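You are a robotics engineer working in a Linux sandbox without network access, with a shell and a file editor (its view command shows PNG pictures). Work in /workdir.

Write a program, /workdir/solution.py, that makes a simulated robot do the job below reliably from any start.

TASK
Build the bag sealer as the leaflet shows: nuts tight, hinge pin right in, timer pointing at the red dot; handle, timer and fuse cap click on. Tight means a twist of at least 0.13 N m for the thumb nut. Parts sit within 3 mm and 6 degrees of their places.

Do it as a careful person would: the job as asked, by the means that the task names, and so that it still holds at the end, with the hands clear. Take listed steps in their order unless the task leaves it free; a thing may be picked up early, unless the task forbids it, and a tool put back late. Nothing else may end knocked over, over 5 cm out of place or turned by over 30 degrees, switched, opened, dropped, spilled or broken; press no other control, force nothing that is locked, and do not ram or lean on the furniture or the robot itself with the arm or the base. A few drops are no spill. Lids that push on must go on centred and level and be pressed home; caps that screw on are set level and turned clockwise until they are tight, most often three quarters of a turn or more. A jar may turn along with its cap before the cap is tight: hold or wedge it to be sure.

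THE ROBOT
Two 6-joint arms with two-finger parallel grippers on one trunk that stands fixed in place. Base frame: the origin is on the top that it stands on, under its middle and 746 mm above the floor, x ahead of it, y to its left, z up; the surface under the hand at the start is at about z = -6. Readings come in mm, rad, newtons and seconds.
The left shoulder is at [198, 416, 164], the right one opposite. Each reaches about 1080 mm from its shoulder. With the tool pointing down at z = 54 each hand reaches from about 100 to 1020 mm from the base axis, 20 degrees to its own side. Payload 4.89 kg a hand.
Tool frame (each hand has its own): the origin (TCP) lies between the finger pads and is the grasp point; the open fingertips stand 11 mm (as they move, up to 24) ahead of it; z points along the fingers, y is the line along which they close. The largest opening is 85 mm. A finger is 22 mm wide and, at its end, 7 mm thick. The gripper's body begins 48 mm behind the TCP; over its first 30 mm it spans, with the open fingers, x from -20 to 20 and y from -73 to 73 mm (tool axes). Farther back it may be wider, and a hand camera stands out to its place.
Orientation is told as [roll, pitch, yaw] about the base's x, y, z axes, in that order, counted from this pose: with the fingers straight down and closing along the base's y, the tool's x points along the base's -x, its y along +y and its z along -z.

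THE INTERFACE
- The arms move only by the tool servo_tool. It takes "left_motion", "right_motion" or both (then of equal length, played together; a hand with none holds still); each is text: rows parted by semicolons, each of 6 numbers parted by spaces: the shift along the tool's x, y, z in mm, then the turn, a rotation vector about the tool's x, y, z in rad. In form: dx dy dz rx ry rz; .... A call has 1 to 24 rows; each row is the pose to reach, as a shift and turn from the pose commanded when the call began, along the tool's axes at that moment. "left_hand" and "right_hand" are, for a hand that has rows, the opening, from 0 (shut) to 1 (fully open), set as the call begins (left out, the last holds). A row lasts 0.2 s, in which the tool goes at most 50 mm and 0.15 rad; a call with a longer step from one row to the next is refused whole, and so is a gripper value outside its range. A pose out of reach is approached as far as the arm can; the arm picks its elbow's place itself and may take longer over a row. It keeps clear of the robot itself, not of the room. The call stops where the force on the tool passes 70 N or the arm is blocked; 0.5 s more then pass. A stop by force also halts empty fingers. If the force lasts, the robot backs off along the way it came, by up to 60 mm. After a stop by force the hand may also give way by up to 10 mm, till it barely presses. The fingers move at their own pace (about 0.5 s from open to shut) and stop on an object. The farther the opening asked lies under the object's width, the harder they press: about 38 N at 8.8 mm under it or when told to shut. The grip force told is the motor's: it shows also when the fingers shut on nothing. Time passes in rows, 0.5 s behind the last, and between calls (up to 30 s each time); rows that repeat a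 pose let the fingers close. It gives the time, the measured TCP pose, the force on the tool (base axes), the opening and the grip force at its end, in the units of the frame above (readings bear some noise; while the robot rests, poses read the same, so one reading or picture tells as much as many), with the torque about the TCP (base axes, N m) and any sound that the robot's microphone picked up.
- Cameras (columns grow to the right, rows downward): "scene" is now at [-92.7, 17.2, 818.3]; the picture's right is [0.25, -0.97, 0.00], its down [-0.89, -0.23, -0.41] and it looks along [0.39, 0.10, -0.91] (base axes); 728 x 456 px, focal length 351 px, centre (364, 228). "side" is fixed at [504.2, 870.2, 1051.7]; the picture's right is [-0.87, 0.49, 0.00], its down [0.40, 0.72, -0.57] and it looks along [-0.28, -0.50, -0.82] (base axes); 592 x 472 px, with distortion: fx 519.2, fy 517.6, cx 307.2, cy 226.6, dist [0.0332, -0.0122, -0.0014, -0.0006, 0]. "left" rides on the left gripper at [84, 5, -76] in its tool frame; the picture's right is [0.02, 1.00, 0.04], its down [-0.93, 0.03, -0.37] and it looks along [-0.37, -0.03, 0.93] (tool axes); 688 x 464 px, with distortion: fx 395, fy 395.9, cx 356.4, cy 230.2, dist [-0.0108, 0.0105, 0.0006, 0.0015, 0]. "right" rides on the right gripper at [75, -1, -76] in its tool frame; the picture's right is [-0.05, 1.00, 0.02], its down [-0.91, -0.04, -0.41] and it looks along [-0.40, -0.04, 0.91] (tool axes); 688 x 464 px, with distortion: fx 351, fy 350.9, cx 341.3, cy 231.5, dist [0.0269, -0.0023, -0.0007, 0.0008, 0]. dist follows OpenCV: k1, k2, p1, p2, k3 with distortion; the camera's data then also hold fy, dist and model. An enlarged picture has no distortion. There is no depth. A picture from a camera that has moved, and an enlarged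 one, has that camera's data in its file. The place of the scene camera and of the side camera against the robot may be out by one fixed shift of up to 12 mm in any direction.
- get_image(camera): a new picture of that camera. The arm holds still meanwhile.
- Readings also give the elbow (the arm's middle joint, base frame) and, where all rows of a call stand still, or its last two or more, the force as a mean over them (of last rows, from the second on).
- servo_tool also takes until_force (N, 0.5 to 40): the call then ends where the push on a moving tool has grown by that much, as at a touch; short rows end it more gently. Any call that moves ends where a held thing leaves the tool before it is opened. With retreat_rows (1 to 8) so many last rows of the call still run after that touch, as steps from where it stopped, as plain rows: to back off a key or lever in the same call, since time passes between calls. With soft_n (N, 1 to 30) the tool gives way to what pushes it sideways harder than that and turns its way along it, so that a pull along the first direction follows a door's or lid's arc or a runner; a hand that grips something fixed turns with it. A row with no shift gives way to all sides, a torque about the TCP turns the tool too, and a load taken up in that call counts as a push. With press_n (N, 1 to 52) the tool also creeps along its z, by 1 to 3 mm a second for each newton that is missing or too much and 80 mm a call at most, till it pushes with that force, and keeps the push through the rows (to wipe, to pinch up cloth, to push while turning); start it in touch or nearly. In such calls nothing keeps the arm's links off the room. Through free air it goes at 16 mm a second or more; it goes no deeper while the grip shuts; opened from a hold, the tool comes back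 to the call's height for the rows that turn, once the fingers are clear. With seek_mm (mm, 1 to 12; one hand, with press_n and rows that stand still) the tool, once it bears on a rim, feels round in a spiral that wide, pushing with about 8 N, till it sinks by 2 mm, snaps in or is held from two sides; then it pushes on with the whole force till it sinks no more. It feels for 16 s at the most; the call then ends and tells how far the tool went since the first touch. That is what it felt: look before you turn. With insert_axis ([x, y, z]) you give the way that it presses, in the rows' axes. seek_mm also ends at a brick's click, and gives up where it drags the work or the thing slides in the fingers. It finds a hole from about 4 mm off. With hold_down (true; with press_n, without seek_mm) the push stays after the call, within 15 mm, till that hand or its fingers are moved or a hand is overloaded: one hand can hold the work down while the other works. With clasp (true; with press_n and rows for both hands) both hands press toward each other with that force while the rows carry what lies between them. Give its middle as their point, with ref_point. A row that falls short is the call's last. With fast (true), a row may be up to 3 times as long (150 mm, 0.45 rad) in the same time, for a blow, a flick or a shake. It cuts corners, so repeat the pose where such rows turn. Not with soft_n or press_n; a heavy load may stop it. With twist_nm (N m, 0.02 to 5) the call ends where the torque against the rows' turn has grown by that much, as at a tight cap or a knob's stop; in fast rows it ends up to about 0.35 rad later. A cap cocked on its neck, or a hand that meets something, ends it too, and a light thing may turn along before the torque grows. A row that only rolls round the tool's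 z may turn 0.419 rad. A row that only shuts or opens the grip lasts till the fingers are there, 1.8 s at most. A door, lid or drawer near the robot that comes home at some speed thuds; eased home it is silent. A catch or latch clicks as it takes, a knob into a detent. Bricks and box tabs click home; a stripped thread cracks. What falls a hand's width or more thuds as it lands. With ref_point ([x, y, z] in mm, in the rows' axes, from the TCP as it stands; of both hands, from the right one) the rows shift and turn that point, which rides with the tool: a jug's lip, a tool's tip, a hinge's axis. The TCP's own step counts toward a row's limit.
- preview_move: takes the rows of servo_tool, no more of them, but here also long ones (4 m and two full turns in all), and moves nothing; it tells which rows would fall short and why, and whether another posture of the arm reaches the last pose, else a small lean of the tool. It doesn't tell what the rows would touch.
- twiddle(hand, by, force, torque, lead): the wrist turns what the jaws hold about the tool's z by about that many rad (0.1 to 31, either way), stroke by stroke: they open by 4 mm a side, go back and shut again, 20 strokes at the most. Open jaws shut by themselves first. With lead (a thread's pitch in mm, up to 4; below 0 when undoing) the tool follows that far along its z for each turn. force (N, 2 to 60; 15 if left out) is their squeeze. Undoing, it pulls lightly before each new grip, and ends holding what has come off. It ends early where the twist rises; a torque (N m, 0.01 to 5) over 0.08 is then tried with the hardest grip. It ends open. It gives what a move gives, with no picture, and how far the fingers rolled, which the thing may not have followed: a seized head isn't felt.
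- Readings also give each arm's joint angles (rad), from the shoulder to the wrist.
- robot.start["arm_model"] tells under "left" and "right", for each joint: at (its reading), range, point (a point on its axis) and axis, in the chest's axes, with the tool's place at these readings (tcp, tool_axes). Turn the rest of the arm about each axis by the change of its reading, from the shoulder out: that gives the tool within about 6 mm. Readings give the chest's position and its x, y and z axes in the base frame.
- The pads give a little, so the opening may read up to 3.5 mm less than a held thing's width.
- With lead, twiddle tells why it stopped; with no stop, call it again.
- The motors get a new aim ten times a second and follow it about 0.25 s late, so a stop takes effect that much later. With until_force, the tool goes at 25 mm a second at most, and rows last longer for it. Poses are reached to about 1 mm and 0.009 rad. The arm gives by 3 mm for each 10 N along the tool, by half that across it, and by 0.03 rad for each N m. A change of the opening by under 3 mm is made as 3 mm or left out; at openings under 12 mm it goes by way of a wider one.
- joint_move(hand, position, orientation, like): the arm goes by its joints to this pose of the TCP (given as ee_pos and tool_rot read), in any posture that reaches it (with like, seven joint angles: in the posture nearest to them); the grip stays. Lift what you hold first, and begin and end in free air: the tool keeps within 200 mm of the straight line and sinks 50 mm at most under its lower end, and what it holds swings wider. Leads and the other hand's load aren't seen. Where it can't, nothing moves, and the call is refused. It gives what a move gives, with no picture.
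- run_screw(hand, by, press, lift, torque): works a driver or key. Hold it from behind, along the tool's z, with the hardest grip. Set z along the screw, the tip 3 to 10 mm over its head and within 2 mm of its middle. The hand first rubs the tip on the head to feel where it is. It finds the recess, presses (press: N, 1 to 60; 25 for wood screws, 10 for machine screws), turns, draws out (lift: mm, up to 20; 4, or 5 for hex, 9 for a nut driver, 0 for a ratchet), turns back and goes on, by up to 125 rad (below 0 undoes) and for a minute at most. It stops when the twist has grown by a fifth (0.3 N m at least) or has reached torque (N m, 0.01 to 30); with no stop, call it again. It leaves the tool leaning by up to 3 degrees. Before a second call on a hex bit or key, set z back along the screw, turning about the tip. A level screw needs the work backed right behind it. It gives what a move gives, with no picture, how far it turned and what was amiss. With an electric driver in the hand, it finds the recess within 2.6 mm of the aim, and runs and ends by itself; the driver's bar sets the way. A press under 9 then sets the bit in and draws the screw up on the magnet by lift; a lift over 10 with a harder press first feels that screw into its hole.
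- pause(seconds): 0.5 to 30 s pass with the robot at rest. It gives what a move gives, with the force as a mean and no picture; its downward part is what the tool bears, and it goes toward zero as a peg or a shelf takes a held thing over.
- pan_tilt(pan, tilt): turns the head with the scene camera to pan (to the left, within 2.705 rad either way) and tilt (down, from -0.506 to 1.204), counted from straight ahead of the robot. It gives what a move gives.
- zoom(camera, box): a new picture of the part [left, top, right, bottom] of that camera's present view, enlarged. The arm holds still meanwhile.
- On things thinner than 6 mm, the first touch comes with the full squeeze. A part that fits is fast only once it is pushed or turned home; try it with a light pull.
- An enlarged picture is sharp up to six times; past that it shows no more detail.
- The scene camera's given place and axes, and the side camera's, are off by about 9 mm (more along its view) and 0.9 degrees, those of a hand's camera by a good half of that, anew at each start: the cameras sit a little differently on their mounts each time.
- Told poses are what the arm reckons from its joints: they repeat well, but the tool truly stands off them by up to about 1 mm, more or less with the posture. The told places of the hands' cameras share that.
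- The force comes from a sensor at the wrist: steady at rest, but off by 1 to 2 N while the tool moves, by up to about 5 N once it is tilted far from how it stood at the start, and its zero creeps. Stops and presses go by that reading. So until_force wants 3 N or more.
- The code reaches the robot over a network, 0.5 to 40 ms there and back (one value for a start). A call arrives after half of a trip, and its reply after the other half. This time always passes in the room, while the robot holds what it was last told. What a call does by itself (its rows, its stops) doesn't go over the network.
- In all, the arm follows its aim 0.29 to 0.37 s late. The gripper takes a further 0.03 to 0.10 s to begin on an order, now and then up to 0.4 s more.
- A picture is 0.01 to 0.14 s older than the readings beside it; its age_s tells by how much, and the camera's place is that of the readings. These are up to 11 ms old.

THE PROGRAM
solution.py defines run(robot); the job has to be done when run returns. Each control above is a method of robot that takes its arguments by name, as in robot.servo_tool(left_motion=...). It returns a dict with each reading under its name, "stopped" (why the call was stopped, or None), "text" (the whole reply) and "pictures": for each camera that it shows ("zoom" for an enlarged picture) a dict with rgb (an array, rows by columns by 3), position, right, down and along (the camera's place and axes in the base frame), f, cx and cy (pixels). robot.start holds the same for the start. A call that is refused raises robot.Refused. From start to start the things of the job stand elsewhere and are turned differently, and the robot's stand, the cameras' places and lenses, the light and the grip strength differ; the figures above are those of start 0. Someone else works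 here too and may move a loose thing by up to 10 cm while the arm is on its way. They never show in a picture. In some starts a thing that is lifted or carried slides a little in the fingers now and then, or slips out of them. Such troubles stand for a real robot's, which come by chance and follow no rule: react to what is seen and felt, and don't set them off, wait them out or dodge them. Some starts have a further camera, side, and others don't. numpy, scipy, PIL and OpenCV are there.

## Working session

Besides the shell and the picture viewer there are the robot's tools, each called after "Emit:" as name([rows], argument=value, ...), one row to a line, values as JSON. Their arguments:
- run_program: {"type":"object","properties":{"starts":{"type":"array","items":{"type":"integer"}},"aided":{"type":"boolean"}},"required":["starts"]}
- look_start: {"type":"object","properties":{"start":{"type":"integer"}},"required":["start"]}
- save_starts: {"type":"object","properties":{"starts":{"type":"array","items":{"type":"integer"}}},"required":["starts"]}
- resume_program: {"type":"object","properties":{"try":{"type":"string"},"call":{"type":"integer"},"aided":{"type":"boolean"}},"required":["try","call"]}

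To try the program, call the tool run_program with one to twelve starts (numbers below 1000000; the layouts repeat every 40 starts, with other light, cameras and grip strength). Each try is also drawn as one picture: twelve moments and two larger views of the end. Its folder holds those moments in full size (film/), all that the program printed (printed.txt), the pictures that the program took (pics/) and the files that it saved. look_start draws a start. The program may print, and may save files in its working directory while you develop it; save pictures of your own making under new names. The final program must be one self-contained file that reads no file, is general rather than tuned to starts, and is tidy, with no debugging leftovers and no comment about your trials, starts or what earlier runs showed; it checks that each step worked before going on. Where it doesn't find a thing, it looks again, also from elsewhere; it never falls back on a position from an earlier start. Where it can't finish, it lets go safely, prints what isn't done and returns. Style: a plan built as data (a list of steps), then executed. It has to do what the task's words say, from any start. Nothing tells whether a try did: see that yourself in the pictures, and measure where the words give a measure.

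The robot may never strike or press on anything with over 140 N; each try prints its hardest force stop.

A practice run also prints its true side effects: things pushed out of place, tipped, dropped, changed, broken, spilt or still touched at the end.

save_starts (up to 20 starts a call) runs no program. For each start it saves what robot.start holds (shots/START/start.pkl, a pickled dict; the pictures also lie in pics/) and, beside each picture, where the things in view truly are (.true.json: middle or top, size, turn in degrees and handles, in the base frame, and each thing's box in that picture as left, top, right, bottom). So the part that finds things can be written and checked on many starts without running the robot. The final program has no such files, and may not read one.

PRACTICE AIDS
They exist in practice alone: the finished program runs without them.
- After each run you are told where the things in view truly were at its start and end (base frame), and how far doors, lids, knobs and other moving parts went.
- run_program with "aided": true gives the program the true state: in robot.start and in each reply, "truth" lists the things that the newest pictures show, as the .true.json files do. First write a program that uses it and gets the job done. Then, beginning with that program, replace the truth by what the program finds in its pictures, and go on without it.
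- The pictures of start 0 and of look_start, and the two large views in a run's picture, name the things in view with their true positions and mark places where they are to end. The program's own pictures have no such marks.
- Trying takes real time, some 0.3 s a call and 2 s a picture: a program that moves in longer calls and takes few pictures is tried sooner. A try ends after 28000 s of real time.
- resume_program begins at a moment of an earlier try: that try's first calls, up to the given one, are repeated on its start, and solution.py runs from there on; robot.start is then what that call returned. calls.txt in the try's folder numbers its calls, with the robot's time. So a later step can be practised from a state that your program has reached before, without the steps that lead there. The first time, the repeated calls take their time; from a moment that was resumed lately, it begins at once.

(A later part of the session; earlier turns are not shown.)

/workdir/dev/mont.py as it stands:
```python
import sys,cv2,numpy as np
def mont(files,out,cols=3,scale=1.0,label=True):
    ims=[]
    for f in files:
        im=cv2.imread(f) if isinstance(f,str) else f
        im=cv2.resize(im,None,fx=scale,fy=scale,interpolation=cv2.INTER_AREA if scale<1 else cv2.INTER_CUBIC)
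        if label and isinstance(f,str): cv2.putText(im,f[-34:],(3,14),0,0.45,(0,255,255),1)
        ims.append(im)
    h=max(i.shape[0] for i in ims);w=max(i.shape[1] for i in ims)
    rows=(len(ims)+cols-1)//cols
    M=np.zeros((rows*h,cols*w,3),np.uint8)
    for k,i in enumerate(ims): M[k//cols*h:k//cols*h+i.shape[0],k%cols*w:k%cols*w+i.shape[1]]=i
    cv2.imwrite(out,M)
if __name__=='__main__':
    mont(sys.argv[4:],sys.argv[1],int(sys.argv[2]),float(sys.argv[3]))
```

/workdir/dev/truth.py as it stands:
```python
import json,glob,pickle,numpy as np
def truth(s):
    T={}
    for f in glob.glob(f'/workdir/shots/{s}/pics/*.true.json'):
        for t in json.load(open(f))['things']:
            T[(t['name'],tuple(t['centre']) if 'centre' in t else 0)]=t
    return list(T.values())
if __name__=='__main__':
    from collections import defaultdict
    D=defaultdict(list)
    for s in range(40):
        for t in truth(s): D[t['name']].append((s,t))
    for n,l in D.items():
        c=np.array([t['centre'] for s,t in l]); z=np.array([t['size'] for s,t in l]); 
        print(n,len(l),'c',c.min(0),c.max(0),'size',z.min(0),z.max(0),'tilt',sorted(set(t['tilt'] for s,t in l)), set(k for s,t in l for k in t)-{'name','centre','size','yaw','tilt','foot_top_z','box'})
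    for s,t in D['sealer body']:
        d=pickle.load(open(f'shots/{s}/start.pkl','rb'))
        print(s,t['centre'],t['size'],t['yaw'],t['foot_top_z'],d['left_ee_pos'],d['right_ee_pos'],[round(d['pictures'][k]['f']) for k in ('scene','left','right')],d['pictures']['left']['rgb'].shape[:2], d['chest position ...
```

```bash
cd /workdir; cat src/c_views.py src/d_parts.py
```

```text
# ---------------------------------------------------------------- pictures

def tip_depth(gap):
    """How far the fingertips stand ahead of the TCP at this opening."""
    return 24.3 - 57.0 * (1 - np.sqrt(1 - ((gap / 2 - 5.6) / 57.0) ** 2))


def finger_boxes(gap):
    """The ranges in the tool's x, y and z that the fingers fill at this opening."""
    tip = tip_depth(gap)
    return [np.array([(-half, half), sorted((side * (gap / 2 + inner), side * (gap / 2 + outer))), (tip - top, tip - low)])
            for side in (-1, 1)
            for half, inner, outer, top, low in ((11, 0, 7.2, 38, 0), (8, 6, 14, 38, 9), (20, 1, 32, 75, 38))]


def finger_shape(gap, margin):
    shape = Shape()
    for box in finger_boxes(gap):
        shape.solid(list(itertools.product(*box + (-margin, margin))))
    return shape


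def sample(image, pixels):
    """The image's colours at these (column, row) places, in an array of the same layout."""
    flat = pixels.reshape(-1, 2).astype(np.float32)
    count = len(flat)
    grid = np.resize(flat, (count // 512 + 1, 512, 2))
    seen = cv2.remap(image, grid, None, cv2.INTER_LINEAR, borderMode=cv2.BORDER_REPLICATE)
    return seen.reshape(-1, *image.shape[2:])[:count].reshape(*pixels.shape[:-1], *image.shape[2:])


class Lens:
    """A camera's pinhole data, and the corrections of its told place: at its arm's base and at its own seat."""

    def __init__(self, picture):
        self.focal = np.array([picture["f"], picture.get("fy", picture["f"])], float)
        self.centre = np.array([picture["cx"], picture["cy"]], float)
        self.size = np.array(picture["rgb"].shape[1::-1])
        self.base, self.error = np.eye(4), np.eye(4)


def told_pose(picture):
    pose = shift(*picture["position"])
    left, _, right = np.linalg.svd(np.c_[picture["right"], picture["down"], picture["along"]])
    pose[:3, :3] = left @ right
    return pose


class View:
    """One picture, free of distortion, with its camera and the things that block its sight."""

    def __init__(self, picture, lens, blinds=()):
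        own = Lens(picture)
        self.focal, self.centre, self.size = own.focal, own.centre - 0.5, own.size
        self.lens, self.told, self.blinds = lens, told_pose(picture), list(blinds)
        self.rgb = np.ascontiguousarray(picture["rgb"])
        if "dist" in picture:
            matrix = np.diag([*self.focal, 1.0])
            matrix[:2, 2] = self.centre
            maps = cv2.initUndistortRectifyMap(matrix, np.array(picture["dist"], float), None, matrix,
                                               tuple(self.size), cv2.CV_32FC1)
            self.rgb = cv2.remap(self.rgb, *maps, cv2.INTER_CUBIC, borderMode=cv2.BORDER_REPLICATE)
        self.blurred = {}

    @property
    def pose(self):
        return self.lens.base @ self.told @ self.lens.error

    @property
    def eye(self):
        return place_of(self.pose)

    def tones(self, blur):
        """The colours, smoothed over about so many pixels."""
        blur = 0.7 * 2 ** max(0, round(float(np.log2(blur / 0.7))))
        if blur not in self.blurred:
            self.blurred[blur] = cv2.GaussianBlur(self.rgb.astype(np.float32), (0, 0), blur)
        return self.blurred[blur]

    def project(self, points):
        local = apply(inverse(self.pose), points)
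        return self.centre + self.focal * local[..., :2] / np.maximum(local[..., 2:], 1.0)

    def inside(self, points, margin=3):
        pixels = self.project(points)
        return ((pixels >= margin) & (pixels <= self.size - 1 - margin)).all(-1)

    def sees(self, points, blinds=()):
        seen = self.inside(points)
        for shape, pose in self.blinds + list(blinds):
            back = inverse(pose)
            seen[seen] = ~hidden(shape.solids, apply(back, self.eye), apply(back, points[seen]))
        return seen

    def on_level(self, pixels, z):
        """Where the rays through these pixels meet the height z."""
        flat = (np.asarray(pixels, float) - self.centre) / self.focal
        rays = np.concatenate([flat, np.ones_like(flat[..., :1])], -1) @ self.pose[:3, :3].T
        return self.eye + rays * (z - self.eye[2]) / rays[..., 2:]

    def grain(self, point):
        """The size of a pixel at this point."""
        return norm(point - self.eye) / self.focal[0]


# ---------------------------------------------------------------- edge fitting

def find_marks(view, shape, pose, reach, spacing, blinds=()):
    """Points on the model's edges that are in sight, each with the three strongest picture edges near it.

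    An edge is told by the normal of the plane through it and the eye, and by its strength from 0 to 1.
    """
    eye = view.eye
    local, ways = shape.edges(apply(inverse(pose), eye), spacing)
    points = apply(pose, local)
    seen = view.sees(points, [(shape, pose), *blinds])
    if seen.sum() < 4:
        return None
    local, points, ways = local[seen], points[seen], ways[seen] @ pose[:3, :3].T
    grain = view.grain(points.mean(0))
    step = max(0.7 * grain, reach / 12)
    offsets = np.arange(-np.ceil(reach / step) - 2, np.ceil(reach / step) + 3) * step
    across = unit(np.cross(points - eye, ways))
    along = np.array([-1, 0, 1])[:, None, None, None] * min(1.5 * step, 0.6) * ways[:, None]
    lines = points[:, None] + offsets[:, None] * across[:, None]
    colours = sample(view.tones(0.8 * step / grain), view.project(lines + along)).mean(0)
    slope = norm(colours[:, 2:] - colours[:, :-2])
    before, here, after = slope[:, :-2], slope[:, 1:-1], slope[:, 2:]
    contrast = here / (np.sqrt(norm(colours[:, 2:-2]) + 30))
    peaks = np.where((here > before) & (here >= after), contrast, 0.0)
    best = np.argsort(-peaks, 1)[:, :3]
    fine = 0.5 * (before - after) / np.minimum(before - 2 * here + after, -1e-6)
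    where = np.take_along_axis(offsets[2:-2] + np.clip(fine, -0.5, 0.5) * step, best, 1)
    peaks = np.take_along_axis(peaks, best, 1)
    strength = peaks ** 3 / (peaks ** 3 + 0.6 ** 3) * np.sqrt(peaks / np.maximum(peaks[:, :1], 1e-6))
    hits = points[:, None] + where[..., None] * across[:, None]
    normals = unit(np.cross(hits - eye, ways[:, None]))
    return local, normals, strength, np.tile(eye, (len(local), 1)), np.full((len(local), 1), grain)


@dataclass
class Fit:
    pose: np.ndarray
    score: float = 0.0      # the share of the model's edges that the pictures show
    count: int = 0          # the edge points in sight


def fit_edges(shape, pose, views, slack, reaches=(4, 2, 1, 0.5), spacing=1.5, blinds=(), axes=np.eye(3)):
    """Move the model till its edges lie on those of the pictures.

    slack is how far it may be expected to shift along and to turn about the given axes (0: not at all).
    """
    slack = np.array(slack, float)
    free, moved, fit = slack > 0, np.zeros(6), Fit(pose)
    for reach in reaches:
        found = [find_marks(view, shape, fit.pose, max(reach, 1.5 * view.grain(place_of(pose))), spacing, blinds)
                 for view in views]
        found = [marks for marks in found if marks]
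        if not found:
            return Fit(pose)
        local, normals, strength, eyes, grain = (np.concatenate(column) for column in zip(*found))
        for width in (0.7, 0.5, 0.35, 0.25, 0.25):
            points, pivot = apply(fit.pose, local), apply(fit.pose, shape.middle)
            miss = np.einsum("nkj,nj->nk", normals, points - eyes)
            sigma = np.maximum(width * reach, 0.6 * grain)
            belief = strength * np.exp(-0.5 * (miss / sigma) ** 2)
            weights = (belief / (belief.sum(1, keepdims=True) + 0.15) / (2 * sigma) ** 2).ravel()
            rows = np.c_[normals @ axes, np.cross((points - pivot)[:, None], normals) @ axes].reshape(-1, 6)[:, free]
            step = np.zeros(6)
            step[free] = -np.linalg.solve((rows.T * weights) @ rows + np.diag(slack[free] ** -2),
                                          (rows.T * weights) @ miss.ravel() + moved[free] / slack[free] ** 2)
            moved += step
            fit.pose = shift(*axes @ step[:3]) @ turned_about(fit.pose, pivot, axes @ step[3:])
        support = (strength * np.exp(-0.5 * (miss / np.maximum(sigma, 0.3)) ** 2)).max(1)
        fit.score, fit.count = float(support.mean()), len(support)
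    return fit


def best_fit(fits):
    return max(fits, key=lambda fit: fit.score * fit.count / (fit.count + 8))
# ---------------------------------------------------------------- the sealer and its parts
# All sizes are those of a 300 mm body; the pictures tell by how much the real set is smaller or larger.

DECK = 58.0
STUDS = [(-24 + x, 20 + y) for x, y in ((-70, -25), (70, 25), (70, -25), (-70, 25))]


def body_shape(rough):
    """The body; its rounded outer edges serve only for a rough fit."""
    shape = Shape().solid([(i * x, j * y, z) for x, y, z in ((150, 62, 0), (150, 62, 55.5), (147.5, 59.5, DECK))
                           for i in (-1, 1) for j in (-1, 1)])
    if rough:
        shape.rectangle((-149, 149), (-61.2, 61.2), 57).rectangle((-149.7, 149.7), (-61.8, 61.8), 1)
    shape.rectangle((-125.65, 77.65), (11.33, 28.67), DECK)
    for x, y in STUDS:
        shape.lathe(x, y, [(2.5, DECK), (2.5, 73.2), (1.5, 75)])
    for side in (-1, 1):
        shape.lathe(side * 110 - 24, 20, [(6, DECK), (6, 63)]).lathe(side * 110 - 24, 20, [(2, 63), (2, 68), (1.2, 70)])
        cheek = ((10.5, DECK), (16.5, DECK), (16.5, 103), (13.5, 103), (10.5, 97.7))
        shape.prism((105, 144), [(20 + side * y, z) for y, z in cheek]).ring((125, 20 + side * 16.5, 87), 3.7, EY)
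    shape.box((105, 119), (9.5, 30.5), (DECK, 75.8)).box((136.3, 140.3), (9.5, 30.5), (DECK, 90.7))
    shape.lathe(-24, -39, [(3, DECK), (3, 68.2), (2.2, 70.2)]).ring((-44, -39, 58.6), 3.5)
    shape.lathe(31, -44, [(5, DECK), (5, 61.2), (3, 63.3)])
    return shape.lathe(-127, -44, [(6.9, DECK), (6.9, 75)]).ring((-127, -44, 75), 3.6)


BODY, ROUGH_BODY = body_shape(False), body_shape(True)


def strip_shape():
    shape = Shape().box((-103.5, 103.5), (-2.8, 2.8), (0.3, 0.9))
    for x in (-110, 110):
        shape.lathe(x, 0, [(6.85, 0.3), (6.8, 4.7)]).ring((x, 0, 4.9), 2.55)
    return shape


def cover_shape():
    shape = Shape().box((-98, 98), (-33, 33), (0, 0.6)).box((-98, 98), (-10.5, 10.5), (0.6, 7))
    for x, y in itertools.product((-70, 70), (-25, 25)):
        shape.ring((x, y, 0.6), 2.95)
    return shape


def clamp_shape():
    shape = Shape().box((-94.9, 94.9), (-6.9, 6.9), (0, 6))
    for x, z in itertools.product((-70, 70), (0, 6)):
        shape.ring((x, 0, z), 3.1)
    return shape


def arm_shape():
    shape = Shape().box((-140.5, 140.5), (-9.9, 9.9), (10.1, 31.8)).box((-110, 69), (-4.6, 4.6), (0.2, 10.1))
    shape.lathe(-111.5, 0, [(3.4, 31.8), (3.4, 41.8), (2.2, 44)])
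    return shape.ring((128.5, -9.9, 21), 3.5, EY).ring((128.5, 9.9, 21), 3.5, EY)


SHAPES = {
    "insulating bar": Shape().box((-100, 100), (-6.8, 6.8), (0.3, 11.7)),
    "heating strip": strip_shape(),
    "non-stick cover": cover_shape(),
    "clamp strip": clamp_shape(),
    "pressure arm": arm_shape(),
    "thumb nut": Shape().lathe(0, 0, [(8.75, 0.1), (8.75, 11.9)]).ring((0, 0, 11.9), 2.9).ring((0, 0, 0.1), 2.9),
    "ceramic fuse": Shape().lathe(0, 0, [(3.05, 0.2), (3.05, 6.4), (3.05, 25.6), (3.05, 31.8)]),
    "timer knob": Shape().lathe(0, 0, [(12.9, 0.2), (12.85, 16.4)]),
    "fuse cap": Shape().lathe(0, 0, [(10.35, 0.2), (10.35, 22.5)]).ring((0, 0, 0.2), 7.6),
    "hinge pin": Shape().lathe(0, 0, [(1.65, 0), (3, 3.1), (3, 38)]).lathe(0, 0, [(7, 38), (7, 51.6)]),
    "arm handle": Shape().lathe(0, 0, [(10.95, 0.2), (10.95, 12.3)]).ring((0, 0, 0.2), 4.3)
                         .lathe(0, 0, [(10.95, 12.3), (17.95, 16.8), (17.95, 26.8), (13, 31.9)]),
}
```

```bash
cd /workdir; cat src/e_arms.py src/f_rig.py
```

```text
# ---------------------------------------------------------------- the arms and the room

ARM_FOOT = np.array([60.0, -420.0, 164.0])      # the right arm's; the left arm is its mirror image
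MIRROR = np.diag([1.0, -1.0, 1.0, 1.0])
UPPER_ARM, FOREARM, SIDESTEP, WRIST, HAND = 425.0, 392.0, 134.0, 100.0, 242.0
JOINT_LOW = np.array([-2.9, -1.2, 0.3, -1.0, 0.35, -2.98])
JOINT_HIGH = np.array([2.9, 1.8, 2.75, 4.5, 2.8, 2.98])
MAST = np.array([(0, 0, 30, 58), (0, 0, 95, 45), (60, 0, 105, 32)]
                + [(20 - 0.25 * z, 0, z, 26) for z in range(130, 700, 35)], float)


def mirrored(hand, pose):
    return pose if hand == "right" else MIRROR @ pose @ MIRROR


def joints_for(hand, pose):
    """The six joint angles, elbow up, that give this tool pose; None where it is out of reach."""
    pose = mirrored(hand, pose)
    ahead = pose[:3, 2]
    wrist = place_of(pose) - HAND * ahead - ARM_FOOT
    if norm(wrist[:2]) < SIDESTEP + 30:
        return None
    swing = np.arctan2(wrist[1], wrist[0]) - np.arcsin(SIDESTEP / norm(wrist[:2]))
    out, side = heading(swing), heading(swing + PI / 2)
    link = unit(np.cross(ahead, side))
    far, high = (wrist - WRIST * link) @ out, (wrist - WRIST * link)[2]
    bend = (far ** 2 + high ** 2 - UPPER_ARM ** 2 - FOREARM ** 2) / (2 * UPPER_ARM * FOREARM)
    elbow = np.arccos(np.clip(bend, -1, 1))
    lift = np.arctan2(far, high) - np.arctan2(FOREARM * np.sin(elbow), UPPER_ARM + FOREARM * bend)
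    joints = np.array([swing, lift, elbow, lift + elbow + np.arctan2(link[2], link @ out), np.arccos(ahead @ side),
                       np.arctan2(-np.cross(ahead, link) @ pose[:3, 0], -link @ pose[:3, 0])])
    return joints if ((joints > JOINT_LOW) & (joints < JOINT_HIGH)).all() else None


def arm_chain(joints):
    """The right arm at these joint angles: its links as (from, to, radius), and its tool pose."""
    swing, lift, bend, nod, tilt, roll = joints
    out, side = heading(swing), heading(swing + PI / 2)
    elbow = ARM_FOOT + UPPER_ARM * (np.sin(lift) * out + np.cos(lift) * EZ)
    knuckle = elbow + FOREARM * (np.sin(lift + bend) * out + np.cos(lift + bend) * EZ)
    link = np.cos(nod - lift - bend) * out + np.sin(nod - lift - bend) * EZ
    wrist = knuckle + SIDESTEP * side + WRIST * link
    ahead = np.cos(tilt) * side + np.sin(tilt) * np.cross(side, link)
    links = [(ARM_FOOT - 140 * EZ, ARM_FOOT + 15 * EZ, 72), (ARM_FOOT, ARM_FOOT + 155 * side, 66),
             (ARM_FOOT + 138 * side, elbow + 138 * side, 50), (elbow + 155 * side, elbow, 68),
             (elbow + 7 * side, knuckle + 7 * side, 44), (knuckle - 12 * side, knuckle + SIDESTEP * side, 48),
             (wrist - 118 * link, wrist, 48), (wrist - 18 * ahead, wrist + 150 * ahead, 46)]
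    return links, frame(wrist + HAND * ahead, -np.cos(roll) * link - np.sin(roll) * np.cross(ahead, link), ahead)


def pose_for(hand, joints):
    return mirrored(hand, arm_chain(joints)[1])


LINK_BALLS = (4, 4, 9, 4, 9, 4, 3, 5)
TRUNK_BALLS = sum(LINK_BALLS[:3])
HAND_BALLS = sum(LINK_BALLS[:6])


def arm_balls(hand, joints, extras):
    """Balls (x, y, z, radius) that cover the arm, and the extras that are given in the tool's frame."""
    links, tool = arm_chain(joints)
    balls = np.vstack([np.linspace([*a, r], [*b, r], n) for (a, b, r), n in zip(links, LINK_BALLS)])
    if hand == "left":
        balls[:, 1] *= -1
    return np.vstack([balls, np.c_[apply(mirrored(hand, tool), extras[:, :3]), extras[:, 3]]])


def ball_gap(these, those):
    return (norm(these[:, None, :3] - those[:, :3]) - these[:, None, 3] - those[:, 3]).min()


def solid_gap(balls, planes, pose):
    local = apply(inverse(pose), balls[:, :3])
    return ((local @ planes[:, :3].T + planes[:, 3]).max(1) - balls[:, 3]).min()


def behind_balls(eye, points, balls):
    """Which points are hidden from the eye by one of the balls."""
    rays, length = unit(points - eye), norm(points - eye)
    gone = np.zeros(points.shape[:-1], bool)
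    for ball in balls:
        along = rays @ (ball[:3] - eye)
        gone |= (along > 0) & (along < length + ball[3]) & (norm(ball[:3] - eye) ** 2 - along ** 2 < ball[3] ** 2)
    return gone


TABLE_DEPTH, TABLE_WIDTH = 800.0, 1400.0
LEAFLET = Shape().outline([(0, -210, 5), (0, 210, 5), (170, 210, 263), (170, -210, 263)])
LEAFLET_STAND = Shape().solid([(x, y, z) for y in (-215, 215) for x, z in ((-4, 0), (170, 268), (195, 268), (195, 0))])


def plan_grid(xs, ys, step, z):
    x, y = np.meshgrid(np.arange(*xs, step), np.arange(*ys, step), indexing="ij")
    return np.stack([x, y, np.full(x.shape, float(z))], -1)


def warmth(colours):
    return np.log((colours[..., 0] + 8) / (colours[..., 2] + 8))


def find_table(view, balls):
    """The table's pose, with its origin in the middle of the edge at the back wall."""
    step = 8.0
    grid = plan_grid((-480, 1120), (-1200, 1200), step, -5)
    seen = (view.inside(grid) & ~behind_balls(view.eye, grid, balls + [0, 0, 0, 12])).astype(np.float32)
    warm = warmth(sample(view.tones(1), view.project(grid))).astype(np.float32)
    middle = (np.abs(grid[..., 0] - 300) < 300) & (np.abs(grid[..., 1]) < 500)
    around = (np.abs(grid[..., 0] - 330) > 560) | (np.abs(grid[..., 1]) > 900)
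    divide = np.mean([np.median(warm[(seen > 0) & where]) for where in (middle, around)])
    best = (-np.inf, None)
    for yaw in np.radians(np.arange(-26, 26.5, 1.0)):
        pose = level((320, 0, -5), yaw)
        local = plan_grid((-640, 640), (-1040, 1040), step, 0)
        cells = (apply(pose, local) - grid[0, 0])[..., 1::-1] / step
        tone, valid = sample(warm, cells), sample(seen, cells)
        size = int(TABLE_DEPTH / step), int(TABLE_WIDTH / step)
        wood = np.clip(tone - divide, -0.15, 0.15) * valid
        score = 0.25 * np.prod(size) * ndimage.uniform_filter(wood, size, mode="constant")
        for axis in (0, 1):
            rise = np.clip(np.roll(tone, -2, axis) - np.roll(tone, 2, axis), -0.5, 0.5)
            rise *= np.roll(valid, -2, axis) * np.roll(valid, 2, axis)
            rise = ndimage.uniform_filter1d(rise, size[1 - axis], 1 - axis, mode="constant") * size[1 - axis]
            score = score + np.roll(rise, size[axis] // 2, axis) - np.roll(rise, -(size[axis] // 2), axis)
        score[(np.abs(local[..., 0]) > 200) | (np.abs(local[..., 1]) > 300)] = 0
        cell = np.unravel_index(score.argmax(), score.shape)
        if score[cell] > best[0]:
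            best = score[cell], pose @ shift(*local[cell]) @ shift(TABLE_DEPTH / 2)
    return best[1]


def find_leaflet(view, table):
    """The leaflet's pose, with its origin in the middle of its lower edge: a pale sheet on the wood."""
    rim = [((x, y, 5 + 1.52 * x), (0, np.sign(y), 0)) for y in (-210, 210) for x in range(0, 60, 4)]
    rim += [((0, y, 5), (-0.6, 0, -0.8)) for y in range(-200, 201, 10)]
    points, outward = np.array(rim, float).transpose(1, 0, 2)
    poses = [table @ level((x, y, 0), yaw) for x in range(-270, -130, 5) for y in range(-200, 201, 8)
             for yaw in np.radians(np.arange(-7.5, 8, 1.5))]
    pairs = np.array([[apply(pose, points + side * outward) for side in (-5, 7)] for pose in poses])
    pale = np.log(sample(view.tones(0.7), view.project(pairs))[..., 2] + 8)
    return poses[int(np.clip(pale[:, 0] - pale[:, 1], -0.3, 0.8).sum(1).argmax())]
# ---------------------------------------------------------------- moving and looking

FULL_GAP = 85.0
ROW_SHIFT, ROW_TURN, ROWS_PER_CALL = 44.0, 0.14, 24
LEAST_STEP = np.array([1, 1, 1, 0.009, 0.009, 0.009])       # the arm makes no smaller step along any base axis
PARKING = [np.array([swing, lift, bend, lift + bend, PI / 2, 0.0])
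           for swing in (-2.3, -1.8, -1.4, -1.0, -0.7, -0.45, -0.2, 0.05, 0.3, 0.6)
           for lift, bend in ((0.0, 1.75), (-0.3, 1.95), (-0.25, 1.6), (0.25, 1.5))]


def between(start, goal, share):
    step = inverse(start) @ goal
    return start @ shift(*share * place_of(step)) @ turn(share * turn_of(step))


def straight(start, goal, stride=ROW_SHIFT, swing=ROW_TURN):
    step = inverse(start) @ goal
    count = int(max(norm(place_of(step)) / stride, norm(turn_of(step)) / swing)) + 1
    return [between(start, goal, (i + 1) / count) for i in range(count)]


class Rig:
    """The robot: its readings, its cameras, and moves that keep clear of the room."""

    def __init__(self, robot):
        self.robot, self.now = robot, robot.start
        pictures = robot.start["pictures"]
        self.lenses = {name: Lens(pictures[name]) for name in ("scene", *HANDS)}
        self.mounts = {hand: inverse(self.pose(hand)) @ told_pose(pictures[hand]) for hand in HANDS}
        self.aims = {hand: self.pose(hand) for hand in HANDS}
        self.sounds = []
        self.loads = {hand: np.zeros((0, 4)) for hand in HANDS}
        self.clutter = np.array([[0.0, 0.0, 0.0, 1.0]])
        self.scene = View(pictures["scene"], self.lenses["scene"])
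        self.table = find_table(self.scene, self.own_balls())
        self.leaflet = find_leaflet(self.scene, self.table)

    # readings

    def call(self, control, **arguments):
        reply = getattr(self.robot, control)(**arguments)
        if "left_ee_pos" in reply:
            self.now = reply
            self.sounds += [line for line in reply["text"].split("\n") if "sound" in line]
        return reply

    def pose(self, hand):
        roll, pitch, yaw = self.now[hand + "_tool_rot"]
        return self.lenses[hand].base @ tool_pose(self.now[hand + "_ee_pos"], yaw, pitch, roll)

    def joints(self, hand):
        return np.delete(self.now[hand + "_joint angles"], 2)

    def gap(self, hand):
        return self.now[hand + "_finger_gap"]

    def force(self, hand):
        return np.array(self.now[hand + "_contact_force"])

    def torque(self, hand):
        return np.array(self.now[hand + "_ft_torque"])

    # pictures

    def mount(self, hand):
        return self.mounts[hand] @ self.lenses[hand].error

    def aimed(self, hand, point, distance, yaw, pitch=0.0):
        """The tool pose from which the hand's camera looks straight at the point."""
        pose = tool_pose((0, 0, 0), yaw, pitch)
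        return shift(*point - apply(pose @ self.mount(hand), (0, 0, distance))) @ pose

    def pixels(self, hand, pose, points):
        lens = self.lenses[hand]
        local = apply(inverse(pose @ self.mount(hand)), points)
        return lens.centre + lens.focal * local[:, :2] / np.maximum(local[:, 2:], 1.0)

    def look(self, hand, points=None, border=6.0):
        """A picture by the hand's camera, enlarged to the given points and a border round them."""
        lens = self.lenses[hand]
        blinds = [(finger_shape(self.gap(side), 0.8), self.pose(side)) for side in HANDS]
        if points is None:
            return View(self.call("get_image", camera=hand)["pictures"][hand], lens, blinds)
        points = (np.reshape(points, (-1, 1, 3)) + border * np.vstack([np.eye(3), -np.eye(3)])).reshape(-1, 3)
        pixels = np.clip(self.pixels(hand, self.pose(hand), points), 0, lens.size)
        half = lens.size * np.clip((np.ptp(pixels, axis=0) / lens.size).max(), 1 / 6, 1) / 2
        middle = np.clip((pixels.min(0) + pixels.max(0)) / 2, half, lens.size - half)
        box = [int(round(v)) for v in (*(middle - half), *(middle + half))]
        return View(self.call("zoom", camera=hand, box=box)["pictures"]["zoom"], lens, blinds)

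    # clearance

    def balls(self, hand, joints=None, load=None):
        eye = place_of(self.mounts[hand])
        extras = [(0, side * y, z, r) for side in (-1, 1) for y, z, r in ((18, 6, 18), (30, -22, 24), (46, -60, 28))]
        extras += [(*eye + (7, 0, -16), 28), (55, 0, -118, 22)]
        extras = np.vstack([extras, self.loads[hand] if load is None else load])
        return arm_balls(hand, self.joints(hand) if joints is None else joints, extras)

    def sweep(self, hand, poses):
        joints = [joints_for(hand, pose) for pose in poses]
        return np.vstack([np.zeros((0, 4))] + [self.balls(hand, q) for q in joints if q is not None])

    def own_balls(self):
        return np.vstack([MAST] + [self.balls(hand) for hand in HANDS])

    def room_gap(self, balls):
        """How clear one arm is of the walls, the leaflet, the mast and itself."""
        moving = balls[sum(LINK_BALLS[:2]) + 2:]
        local = apply(inverse(self.table), moving[:, :3])
        walls = np.minimum(-local[:, 0], local[:, 1] + TABLE_WIDTH / 2) - moving[:, 3]
        return min(walls.min() - 15, solid_gap(moving, LEAFLET_STAND.solids[0], self.leaflet),
                   ball_gap(moving, MAST), ball_gap(balls[HAND_BALLS:], balls[:TRUNK_BALLS]))

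    def ease(self, hand, poses, load=None):
        """The least clearance of the arm in these poses, wherever the other arm may be put."""
        foot = np.array([[*ARM_FOOT[:2] * (1, 1 if hand == "left" else -1), z, 72] for z in (20, 100, 180)])
        least, last = 80.0, None
        for pose in poses:
            joints = joints_for(hand, pose)
            if joints is None or (last is not None and abs(joints[5] - last[5]) > PI):
                return -100.0
            balls, last = self.balls(hand, joints, load), joints
            least = min(least, self.room_gap(balls), ball_gap(balls, foot))
        return least

    def route(self, hand, goal, avoid=None):
        """The clearest of a few ways to the goal: its clearance, its poses and the balls that it sweeps."""
        start, best = self.pose(hand), (-np.inf, None, None)
        for height, detour in itertools.product((0, 130, 180, 240, 330), (0.0, 0.3, -0.3)):
            ends = [raised(pose, max(0.0, self.table[2, 3] + height - pose[2, 3])) for pose in (start, goal)]
            first, last = (joints_for(hand, pose) for pose in ends)
            if last is None or (first is None and height > 0):
                continue
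            first = self.joints(hand) if first is None else first
            fold = detour * np.array([0, -1, 1, 0, 0, 0])
            count = int(max(np.abs(last - first).max() / 0.13, 8 * abs(detour))) + 1
            knots = [ends[0]] + [pose_for(hand, first + (last - first) * share + fold * np.sin(PI * share))
                                 for share in np.arange(1, count) / count] + [ends[1], goal]
            poses = [pose for a, b in zip([start] + knots, knots) if not np.allclose(a, b) for pose in straight(a, b)]
            joints = [joints_for(hand, pose) for pose in poses or [goal]]
            if any(q is None for q in joints[2:]):
                continue
            swept = [self.balls(hand, q) for q in joints if q is not None]
            low = [ball_gap(balls, self.clutter) for balls in [self.balls(hand)] + swept]
            gaps = [self.room_gap(balls) for balls in [self.balls(hand)] + swept]
            crossing = [gap for gap, pose in zip(low[1:], poses)
                        if min(norm((place_of(pose) - place_of(end))[:2]) for end in ends) > 3]
            clear = min(min(gaps) - min(20, gaps[0] - 3, gaps[-1] - 3), min(crossing, default=99) - 12)
            if avoid is not None:
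                clear = min(clear, ball_gap(np.vstack(swept), avoid) - min(20, ball_gap(self.balls(hand), avoid) - 3))
            if clear > best[0]:
                best = clear, poses or [goal], np.vstack(swept)
            if clear >= 0:
                break
        return best

    def make_way(self, hand, needed):
        """Put this arm where it is clear of the balls that the other one needs."""
        present = ball_gap(self.balls(hand), needed)
        if present > 30:
            return
        options = []
        for joints in PARKING:
            joints = np.r_[joints[:5], np.clip(self.joints(hand)[5], -2.8, 2.8)]
            balls = self.balls(hand, joints)
            if self.room_gap(balls) > 20 and ball_gap(balls, needed) > present + 3:
                effort = 15 * np.abs(joints - self.joints(hand)).max()
                options.append((min(ball_gap(balls, needed), 110) - effort, pose_for(hand, joints)))
        for _, pose in sorted(options, key=lambda option: -option[0])[:6]:
            clear, poses, _ = self.route(hand, pose, self.balls(OTHER[hand]))
            if clear >= 0:
                self.follow(hand, poses)
                return

    # moves

    def send(self, hand, poses, gap=None, **options):
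        """One call that leads the tool through these poses."""
        back = inverse(self.aims[hand])
        rows = [np.r_[place_of(back @ pose), turn_of(back @ pose)] for pose in poses]
        arguments = {hand + "_motion": "; ".join(" ".join(f"{v:.5f}" for v in row) for row in rows), **options}
        if gap is not None:
            arguments[hand + "_hand"] = float(np.clip(gap / FULL_GAP, 0, 1))
        reply = self.call("servo_tool", **arguments)
        lag = offset(self.pose(hand), poses[-1])
        if reply["stopped"] or "now the measured" in reply["text"] or "press_n" in options:
            lag[:] = 0
        play = LEAST_STEP * (0.7 + 0.4 * max(norm(self.force(hand)) - 2, 0))
        self.aims[hand] = nudged(self.pose(hand), np.clip(lag, -play, play))
        return reply

    def follow(self, hand, poses, gap=None, settle=0):
        """Lead the tool through free air along these poses."""
        poses = list(poses) + [poses[-1]] * settle
        while poses:
            rows = straight(self.aims[hand], poses[0], 49, 0.148) + poses[1:]
            reply = self.send(hand, rows[:ROWS_PER_CALL], gap)
            if reply["stopped"]:
                raise Trouble(f"the {hand} arm was {reply['stopped'].split(';')[0]}")
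            if norm(place_of(rows[:ROWS_PER_CALL][-1]) - place_of(self.pose(hand))) > 8:
                raise Trouble(f"the {hand} arm fell short of its way")
            poses = rows[ROWS_PER_CALL:]

    def travel(self, hand, goal, gap=None, then=(), settle=2):
        """Go to the goal by a clear way, with the other arm out of it and of the poses that are to follow."""
        clear, poses, swept = self.route(hand, goal)
        if clear < -12:
            raise Trouble(f"the {hand} arm has no clear way")
        self.make_way(OTHER[hand], np.vstack([swept, self.sweep(hand, then)]))
        self.follow(hand, poses, gap, settle)

    def move(self, hand, goal, gap=None, stride=ROW_SHIFT, settle=0):
        self.follow(hand, straight(self.aims[hand], goal, stride), gap, settle)

    def land(self, hand, goal, point, slack):
        """Bring a point that rides with the tool to where the goal has it, within the slack of each axis.

        The arm comes to rest anywhere within half a step of its aim, so an axis that is off is landed anew.
        """
        self.move(hand, goal, stride=15, settle=1)
        rider = shift(*apply(inverse(goal), point))
        for _ in range(10):
            miss = offset(self.pose(hand) @ rider, goal @ rider)
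            miss *= np.abs(miss) > slack
            if not miss.any():
                return
            aim = nudged(self.aims[hand], miss - 0.7 * np.clip(miss, -LEAST_STEP / 2, LEAST_STEP / 2))
            self.follow(hand, [nudged(aim, 2.4 * LEAST_STEP * (miss != 0)), aim])

    def push(self, hand, way, force, stride=2.0):
        """Go the given way unless the push against it grows to the force; tells how much of the way is left."""
        goal, start = shift(*way) @ self.aims[hand], place_of(self.pose(hand))
        rows = straight(self.aims[hand], goal, max(stride, norm(way) / (ROWS_PER_CALL - 1)))
        self.send(hand, rows, until_force=force)
        return norm(way) - (place_of(self.pose(hand)) - start) @ unit(way)

    def grip(self, hand, gap, rows=2):
        self.send(hand, [self.aims[hand]] * rows, gap)
        return self.gap(hand)
```

```bash
cd /workdir; cat dev/env.py dev/dbg.py dev/mk.sh; cat dev/x_phys.py
```

```text
import glob,json,pickle,os,sys,time
for _f in sorted(glob.glob('/workdir/src/[a-y]_*.py')):
    exec(compile(open(_f).read(),_f,'exec'))
from mont import mont
from truth import truth
np.set_printoptions(precision=2,suppress=True,linewidth=170)
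def loadpic(f):
    d=json.load(open(f[:-4]+'.json')); d['rgb']=cv2.imread(f)[...,::-1].copy()
    for k in ('position','right','down','along'): d[k]=np.array(d[k])
    return d
def draw(view,items,k=1.0,spacing=1.0,crop=None):
    im=cv2.resize(view.rgb[...,::-1],None,fx=k,fy=k,interpolation=cv2.INTER_CUBIC)
    allp=[]
    for n,(shape,pose,scale) in enumerate(items):
        loc,_=shape.edges(apply(inverse(pose),view.eye)/scale,spacing)
        P=apply(pose,loc*scale); allp.append(view.project(P)); P=P[view.sees(P,items)]
        for u,v in (view.project(P)+0.5)*k-0.5: cv2.circle(im,(int(u*16),int(v*16)),10,[(0,255,0),(255,0,255),(0,255,255)][n%3],-1,cv2.LINE_AA,4)
    return im
def loadrun(d):
    d=glob.glob('/workdir/runs/'+d)[0]
    m=pickle.load(open(d+'/meta.pkl','rb'))
    fs=sorted([f for f in glob.glob(d+'/pics/*.png') if not os.path.basename(f).startswith('000_')],key=lambda f:int(os.path.basename(f).split('_')[0]))
    if len(fs)!=len(m['meta']): print('MISMATCH',len(fs),len(m['meta']))
    m['lenses']={h:Lens(loadpic(d+f'/pics/000_{h}.png')) for h in ('left','right','scene') if os.path.exists(d+f'/pics/000_{h}.png')}
    for x,f in zip(m['meta'],fs):
        x['file']=f; h=x['cam']
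        if h in HANDS:
            r=x['now'][h+'_tool_rot']; x['tool']=tool_pose(x['now'][h+'_ee_pos'],r[2],r[1],r[0]); x['gap']=x['now'][h+'_finger_gap']
    m['dir']=d
    return m
def viewof(m,x,blind=True):
    v=View(loadpic(x['file']),m['lenses'][x['cam']],[(finger_shape(x['gap'],0.8),x['tool'],1.0)] if blind and 'tool' in x else [])
    v.meta=x
    return v
def loadcal(s):
    m=loadrun(f'006_start{s}'); cal=pickle.load(open(f'/workdir/dev/cal{s}.pkl','rb'))
    for h in HANDS: m['lenses'][h].error=cal[h][0]
    m['scale']=np.mean([cal[h][2] for h in HANDS]); m['z']=np.mean([cal[h][1][2,3] for h in HANDS]); m['body']=cal['left'][1]
    return m

# ---- DEV ONLY
import pickle as _pickle, time as _time, builtins as _bi
_META=[]; _RIG=[None]; TAG=['']; _N=[0]; _LOG=open('log.txt','w'); _T0=_time.time()
np.set_printoptions(precision=2,suppress=True,linewidth=170)
def log(*a):
    _bi.print(*[(round(float(x),3) if isinstance(x,(float,np.floating)) else x) for x in a],file=_LOG); _LOG.flush()
def print(*a):
    _bi.print(*a); log('PRINT',*a)
_call0=Rig.call
def _call(self,control,**a):
    _RIG[0]=self
    try: r=_call0(self,control,**a)
    except Exception as e:
        log('   REFUSED',control,str(e)[:200]); raise
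    _N[0]+=1
    if r.get('truth'): self.truth=r['truth']
    if control in('get_image','zoom'):
        h=a['camera']
        _META.append(dict(tag=TAG[0],cam=h,call=_N[0],now={k:v for k,v in self.now.items() if k not in('pictures','text','arm_model','truth')},truth=r.get('truth'),error=self.lenses[h].error.copy() if h in self.lenses else None,base=getattr(self.lenses.get(h),'base',np.eye(4)).copy()))
        log(f"   pic {len(_META)-1} {h} {a.get('box','')}")
    else:
        hs=[h for h in HANDS if h+'_motion' in a or a.get('hand')==h]
        extra=[l for l in r['text'].split('\n') if not l.startswith(('left_','right_','time_s','chest','head','stops so far')) and 'joints allow' not in l]
        log(f"   #{_N[0]} t={r.get('time_s')} {control[:5]}",*[f"{k.split('_')[-1] if 'hand' in k else k}={round(v*(85 if k.endswith('_hand') else 1),2) if isinstance(v,float) else v}" for k,v in a.items() if 'motion' not in k],*[f"{h[0]} n={a.get(h+'_motion','').count(';')+1} p={r[h+'_ee_pos']} r={r[h+'_tool_rot']} F={r[h+'_contact_force']} T={r[h+'_ft_torque']} gap={r[h+'_finger_gap']}/{r[h+'_grip_force']}".replace(', ',',') for h in hs],' | '.join(extra))
    return r
Rig.call=_call
def _dump(**k):
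    log('real time',_time.time()-_T0,'cpu',_time.process_time())
    _pickle.dump(dict(meta=_META,**k),open('meta.pkl','wb'))
#!/bin/bash
# usage: mk.sh tailfile   (dev build)
cd /workdir; (for f in src/[a-y]_*.py; do cat $f; echo; echo; done; cat dev/dbg.py; for f in "$@"; do cat dev/$f; done) > solution.py; python3 -m py_compile solution.py
from scipy.optimize import least_squares
def run(robot):
    rig=Rig(robot)
    try: go(rig,robot)
    finally: _dump(truth=robot.start['truth'])
def go(rig,robot):
    T={}
    for t in robot.start['truth']: T.setdefault(t['name'],[]).append(t)
    B=T['sealer body'][0]; s=B['size'][0]/300; a=np.radians(B['yaw']); P0=level([*B['centre'][:2],B['foot_top_z'][0]],a)
    rig.clutter=np.array([[*apply(P0,(x,y,60)),45] for x in range(-120,121,40) for y in(-25,25)])
    h='left'
    L=[]
    for X,dist,yaw,pitch in [((40,0,60),230,a+PI/2,0),((40,0,60),220,a,-.35),((40,0,60),230,a-PI/2,-.5),((0,0,60),330,a-PI/2,.35),((-40,0,60),200,a+PI,0)]:
        X=apply(P0,X)
        e,y=max((rig.ease(h,[rig.aimed(h,X,dist,yaw+d,pitch)])-20*abs(d),yaw+d) for d in (0,.3,-.3,.6,-.6))
        if e<15: continue
        rig.travel(h,rig.aimed(h,X,dist,y,pitch),settle=2)
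        v=rig.look(h); f=fit_edges(ROUGH_BODY,P0,s,[v],[20,20,20,.01,.01,.2],(14,10,7,5,3,2),4)
        vs=[rig.look(h,apply(f.pose,np.array(p)*s),b) for p,b in (((-80,0,65),50),((90,10,75),45))]
        f=fit_edges(BODY,f.pose,s,vs,[9,9,9,.03,.03,.03],(3,2,1,.5,.4,.4),1.5); log('station',f.score,f.count)
        L.append((v.told,inverse(v.pose)@f.pose))
    pts=np.array([(-94,20,65),(46,-5,65),(125,20,90),(-24,-39,60),(86,20,65)])
    def res(x):
        E=shift(*x[:3])@turn(x[3:6]); P=P0@level(x[6:9],x[9]); k=1+x[10]
        return np.array([apply(t@E,k*apply(c,pts*s))-apply(P,pts*s*k) for t,c in L]).ravel()
    r=least_squares(res,np.zeros(11)); x=r.x; body=P0@level(x[6:9],x[9]); rig.lenses[h].error=shift(*x[:3])@turn(x[3:6]); s*=1+x[10]
    log('cal',x,r.fun.std(),s,place_of(body))
    fitted=[]
    def sc(P): P=P.copy(); P[:3,3]*=s; return P
    def show(P): return np.r_[place_of(P),np.degrees(turn_of(P))]
    def exact(goal):
        for _ in range(3):
            e=inverse(rig.pose(h))@goal
            if norm(place_of(e))<0.2 and norm(turn_of(e))<0.0016: break
            rig.send(h,[goal]*2)
    def guarded(goal,force,stride=2.0,**k):
        return rig.send(h,straight(rig.pose(h),goal,stride)[:24],until_force=force,**k)
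    def blinds(): return [(BODY,body,s)]+[(SHAPES[n],body@p,s) for n,p in fitted]
    def refit(v):
        nonlocal body
        f=fit_edges(BODY,body,s,v,[3,3,.3,0,0,.03],(2,1,.5,.4),1.5,blinds()[1:]); log('body',f.score,f.count,show(inverse(body)@f.pose)); body=f.pose
    def probe(x,y,z,force=6,yaw=None,over=4):
        yaw=yaw_of(rig.pose(h))+PI if yaw is None else yaw
        G=tool_pose(apply(body,np.array([x,y,z])*s)+tip_depth(0)*EZ,yaw)
        rig.move(h,raised(G,max(15,rig.pose(h)[2,3]-G[2,3])),0,settle=2); rig.move(h,raised(G,12)); guarded(raised(G,-over),force,1.0)
        F=rig.force(h)[2]; log('PROBE',x,y,z,'->',(rig.pose(h)[2,3]-G[2,3])/s+z,F)
        rig.move(h,raised(G,30))
    probe(90,-35,58)
    def job(name,k,H,width,depth,gx,seat,hover,drop,squeeze,force=8):
        TAG[0]=name; log('=====',name,k)
        t=T[name][k]; shape=SHAPES[name]; rnd=t['size'][0]<45
        P=level(t['centre'],np.radians(t['yaw']))@shift(z=-H*s/2); goal=body@sc(seat)
        tips=frame((gx,0,H-depth),EX if gx>=0 else -EX,-EZ)
        if name=='hinge pin':
            P=frame(t['centre'],EZ,-heading(yaw_of(rig.table)))@shift(z=-26*s); rnd=False; tips=frame((-6,0,50.5),-EZ,-EX)
        g=sc(tips)@shift(z=-tip_depth(width*s))
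        spins=[turn(q*EZ) for q in (np.arange(12)*PI/6 if rnd else (0,PI) if name not in('hinge pin','pressure arm') else (0,))]
        others=np.array([u['centre']+heading(np.radians(u['yaw']))*q*(u['size'][0]/2 if u['size'][0]>60 else 0) for n in T for u in T[n] if u is not t and not u.get('gone') for q in np.linspace(-1,1,30)])
        def room(G): return min(norm((others-apply(G,(0,sd*(width/2+8),0)))[:,:2]).min() for sd in (-1,1))
        P=P@max(spins,key=lambda q:min(rig.ease(h,[P@q@g]),40)+min(room(P@q@g),30)*3-3*abs((joints_for(h,P@q@g) if joints_for(h,P@q@g) is not None else [9]*6)[5]))
        G=P@g; C=np.array(shape.corners)*s
        v1=shift(*70*G[:3,1])@rig.aimed(h,np.array(t['centre']),250,yaw_of(G)+PI)
        rig.travel(h,v1,85,settle=2); V=[rig.look(h,apply(P,C),10)]
        rig.move(h,raised(G,60),settle=2); V.append(rig.look(h,apply(P,C),6))
        f=max((fit_edges(shape,P@q,s,V,[3,3,2,0,0,0 if rnd else .1],(4,2,1,.5,.4),1.5) for q in ([np.eye(4),turn(PI*EZ)] if name=='pressure arm' else [np.eye(4)])),key=lambda f:f.score); log('part',f.score,f.count,show(inverse(P)@f.pose)); P=f.pose; G=P@g
        rig.travel(h,raised(G,40),width*s+9); rig.move(h,raised(G,depth+4),settle=1); exact(raised(G,depth+4)); guarded(G,5,3); exact(G)
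        rig.grip(h,width*s-squeeze,4); hold=inverse(rig.pose(h))@P
        rig.move(h,raised(G,40),stride=10,settle=1)
        def inhand(hold):
            Q=rig.pose(h)@hold; v=rig.look(h,apply(Q,C),6)
            f=fit_edges(shape,Q,s,[v],[2,.5,1,.005,.03,0 if rnd else .02],(2,1,.5,.3),1,axes=rig.pose(h)[:3,:3]); new=inverse(rig.pose(h))@f.pose
            log('hold',f.score,f.count,place_of(new)-place_of(hold),np.degrees(turn_of(new@inverse(hold)))); return new
        inhand(hold)
        if name=='timer knob': spins=[turn(-a*EZ)@turn(yaw_of(P)*EZ)@turn((a-np.radians(t['yaw']))*EZ)]
        q=max(spins,key=lambda q:min(rig.ease(h,[goal@q@inverse(hold)]),40)-3*abs((joints_for(h,goal@q@inverse(hold)) if joints_for(h,goal@q@inverse(hold)) is not None else [9]*6)[5]-rig.joints(h)[5]))
        def at(d): return body@sc(seat)@shift(z=d)@q@inverse(hold)
        rig.travel(h,raised(at(hover),70),settle=2); refit([rig.look(h)])
        rig.move(h,at(hover),settle=2); hold=inhand(hold); refit([rig.look(h)])
        exact(at(hover)); guarded(at(drop),force,max(1.2,(hover-drop)/22)); log('REACHED',show(inverse(at(0)@hold)@rig.pose(h)@hold))
        t['gone']=1
        return at,hold,inhand
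    def free(width,up=40):
        rig.grip(h,width*s+7,3); rig.move(h,raised(rig.pose(h),up),stride=10)
    def check(name,seat):
        shape=SHAPES[name]; Q=body@sc(seat); C=np.array(shape.corners)*s; V=[]; y=yaw_of(rig.pose(h))+PI; c=apply(Q,C).mean(0)
        for d in (-80,80):
            rig.move(h,shift(*d*heading(y+PI/2))@rig.aimed(h,c,230,y),85,settle=2); V.append(rig.look(h,apply(Q,C),12))
        refit([rig.look(h)]); Q=body@sc(seat)
        f=max((fit_edges(shape,Q@shift(z=d),s,V,[3,3,4,.05,.05,.05],(3,2,1,.5,.4),1.5,blinds()) for d in (-3,0,4,8)),key=lambda f:f.score)
        log('CHECK',name,f.score,f.count,show(inverse(Q)@f.pose)); fitted.append((name,inverse(body)@f.pose))
    seat=shift(-24,20,51); job('insulating bar',0,12,14,5,30,seat,20,1,5); free(14); probe(-24,20,63,12); check('insulating bar',seat)
    seat=shift(-24,20,63); _,hold,ih=job('heating strip',0,5,5.6,7,42,seat,13,2.8,9); ih(hold); free(5.6); check('heating strip',seat)
    seat=shift(-24,20,58); _,hold,ih=job('non-stick cover',0,7,21,5,5,seat,25,0.5,2); ih(hold); free(21); probe(-24,20,65,4); check('non-stick cover',seat)
    for k,y in enumerate((-5,45)):
        seat=shift(-24,y,59); job('clamp strip',k,6,14,5,5,seat,22,6,6); free(14); probe(-24,y,65); check('clamp strip',seat)
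    for k,(x,y) in enumerate(STUDS[:len(T['thumb nut'])][:2]):
        seat=shift(x,y,65); at,hold,ih=job('thumb nut',k,12,17.5,8,0,seat,16,-1,5,4); ih(hold)
        for n in range(4):
            r=rig.call('twiddle',hand=h,by=20,force=20,torque=0.2,lead=0.8); rig.look(h,apply(body@sc(seat),[(0,0,8)]),16)
            if 'twist' in r['text'] or 'tight' in r['text']: break
        free(17.5); check('thumb nut',seat)
    seat=shift(-127,-44,47); job('ceramic fuse',0,32,6.2,8,0,seat,34,5,9); free(6.2); probe(-127,-44,80,10,over=8); check('ceramic fuse',seat)
    seat=level((-24,-39,59),PI); at,hold,ih=job('timer knob',0,18,25.8,12,0,seat,17,-1,9,6); rig.send(h,[rig.pose(h)]*10,press_n=45);  log('REACHED',show(inverse(at(0)@hold)@rig.pose(h)@hold)); ih(hold); free(25.8); check('timer knob',seat)
    seat=shift(-127,-44,60); at,hold,ih=job('fuse cap',0,24,20.7,14,0,seat,26,-1,9,6); rig.send(h,[rig.pose(h)]*10,press_n=45);  log('REACHED',show(inverse(at(0)@hold)@rig.pose(h)@hold)); ih(hold); free(20.7); check('fuse cap',seat)
    seat=shift(-4.2,20,66); at,hold,ih=job('pressure arm',0,44,20,30,-45,seat,36,-1,9,6); ih(hold); free(20); check('pressure arm',seat)
    seat=frame((125,41.5,87),EZ,-EY); at,hold,ih=job('hinge pin',0,0,14,13,0,seat,44,-1,9,12); ih(hold); guarded(at(-2),30,2.0); log('REACHED',show(inverse(at(0)@hold)@rig.pose(h)@hold)); ih(hold); free(14); check('hinge pin',seat)
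    seat=shift(-115,20,98); at,hold,ih=job('arm handle',0,32,35.9,17,0,seat,18,-1,9,6); rig.send(h,[rig.pose(h)]*10,press_n=45);  log('REACHED',show(inverse(at(0)@hold)@rig.pose(h)@hold)); ih(hold); free(35.9); check('arm handle',seat)
```

```bash
cd /workdir; ls runs | head -50; ls runs/006_start9 runs/006_start9/pics | head -60; cat dev/truth.py dev/mont.py; ls pics | head -80
```

```text
003_start0
004_start8
006_start1
006_start18
006_start6
006_start9
007_start20
007_start24
008_start20
009_start20
009_start24
runs/006_start9:
calls.txt
film
film.png
meta.pkl
pics
printed.txt
solution.py

runs/006_start9/pics:
000_left.json
000_left.png
000_right.json
000_right.png
000_scene.json
000_scene.png
000_side.json
000_side.png
003_left.json
003_left.png
004_zoom.json
004_zoom.png
006_zoom.json
006_zoom.png
008_left.json
008_left.png
009_zoom.json
009_zoom.png
010_zoom.json
010_zoom.png
012_left.json
012_left.png
013_zoom.json
013_zoom.png
014_zoom.json
014_zoom.png
017_left.json
017_left.png
018_zoom.json
018_zoom.png
019_zoom.json
019_zoom.png
021_left.json
021_left.png
022_zoom.json
022_zoom.png
023_zoom.json
023_zoom.png
025_left.json
025_left.png
026_zoom.json
026_zoom.png
027_zoom.json
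027_zoom.png
030_left.json
030_left.png
031_zoom.json
031_zoom.png
032_zoom.json
032_zoom.png
import json,glob,pickle,numpy as np
def truth(s):
    T={}
    for f in glob.glob(f'/workdir/shots/{s}/pics/*.true.json'):
        for t in json.load(open(f))['things']:
            T[(t['name'],tuple(t['centre']) if 'centre' in t else 0)]=t
    return list(T.values())
if __name__=='__main__':
    from collections import defaultdict
    D=defaultdict(list)
    for s in range(40):
        for t in truth(s): D[t['name']].append((s,t))
    for n,l in D.items():
        c=np.array([t['centre'] for s,t in l]); z=np.array([t['size'] for s,t in l]); 
        print(n,len(l),'c',c.min(0),c.max(0),'size',z.min(0),z.max(0),'tilt',sorted(set(t['tilt'] for s,t in l)), set(k for s,t in l for k in t)-{'name','centre','size','yaw','tilt','foot_top_z','box'})
    for s,t in D['sealer body']:
        d=pickle.load(open(f'shots/{s}/start.pkl','rb'))
        print(s,t['centre'],t['size'],t['yaw'],t['foot_top_z'],d['left_ee_pos'],d['right_ee_pos'],[round(d['pictures'][k]['f']) for k in ('scene','left','right')],d['pictures']['left']['rgb'].shape[:2], d['chest position'])
import sys,cv2,numpy as np
def mont(files,out,cols=3,scale=1.0,label=True):
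    ims=[]
    for f in files:
        im=cv2.imread(f) if isinstance(f,str) else f
        im=cv2.resize(im,None,fx=scale,fy=scale,interpolation=cv2.INTER_AREA if scale<1 else cv2.INTER_CUBIC)
        if label and isinstance(f,str): cv2.putText(im,f[-34:],(3,14),0,0.45,(0,255,255),1)
        ims.append(im)
    h=max(i.shape[0] for i in ims);w=max(i.shape[1] for i in ims)
    rows=(len(ims)+cols-1)//cols
    M=np.zeros((rows*h,cols*w,3),np.uint8)
    for k,i in enumerate(ims): M[k//cols*h:k//cols*h+i.shape[0],k%cols*w:k%cols*w+i.shape[1]]=i
    cv2.imwrite(out,M)
if __name__=='__main__':
    mont(sys.argv[4:],sys.argv[1],int(sys.argv[2]),float(sys.argv[3]))
```

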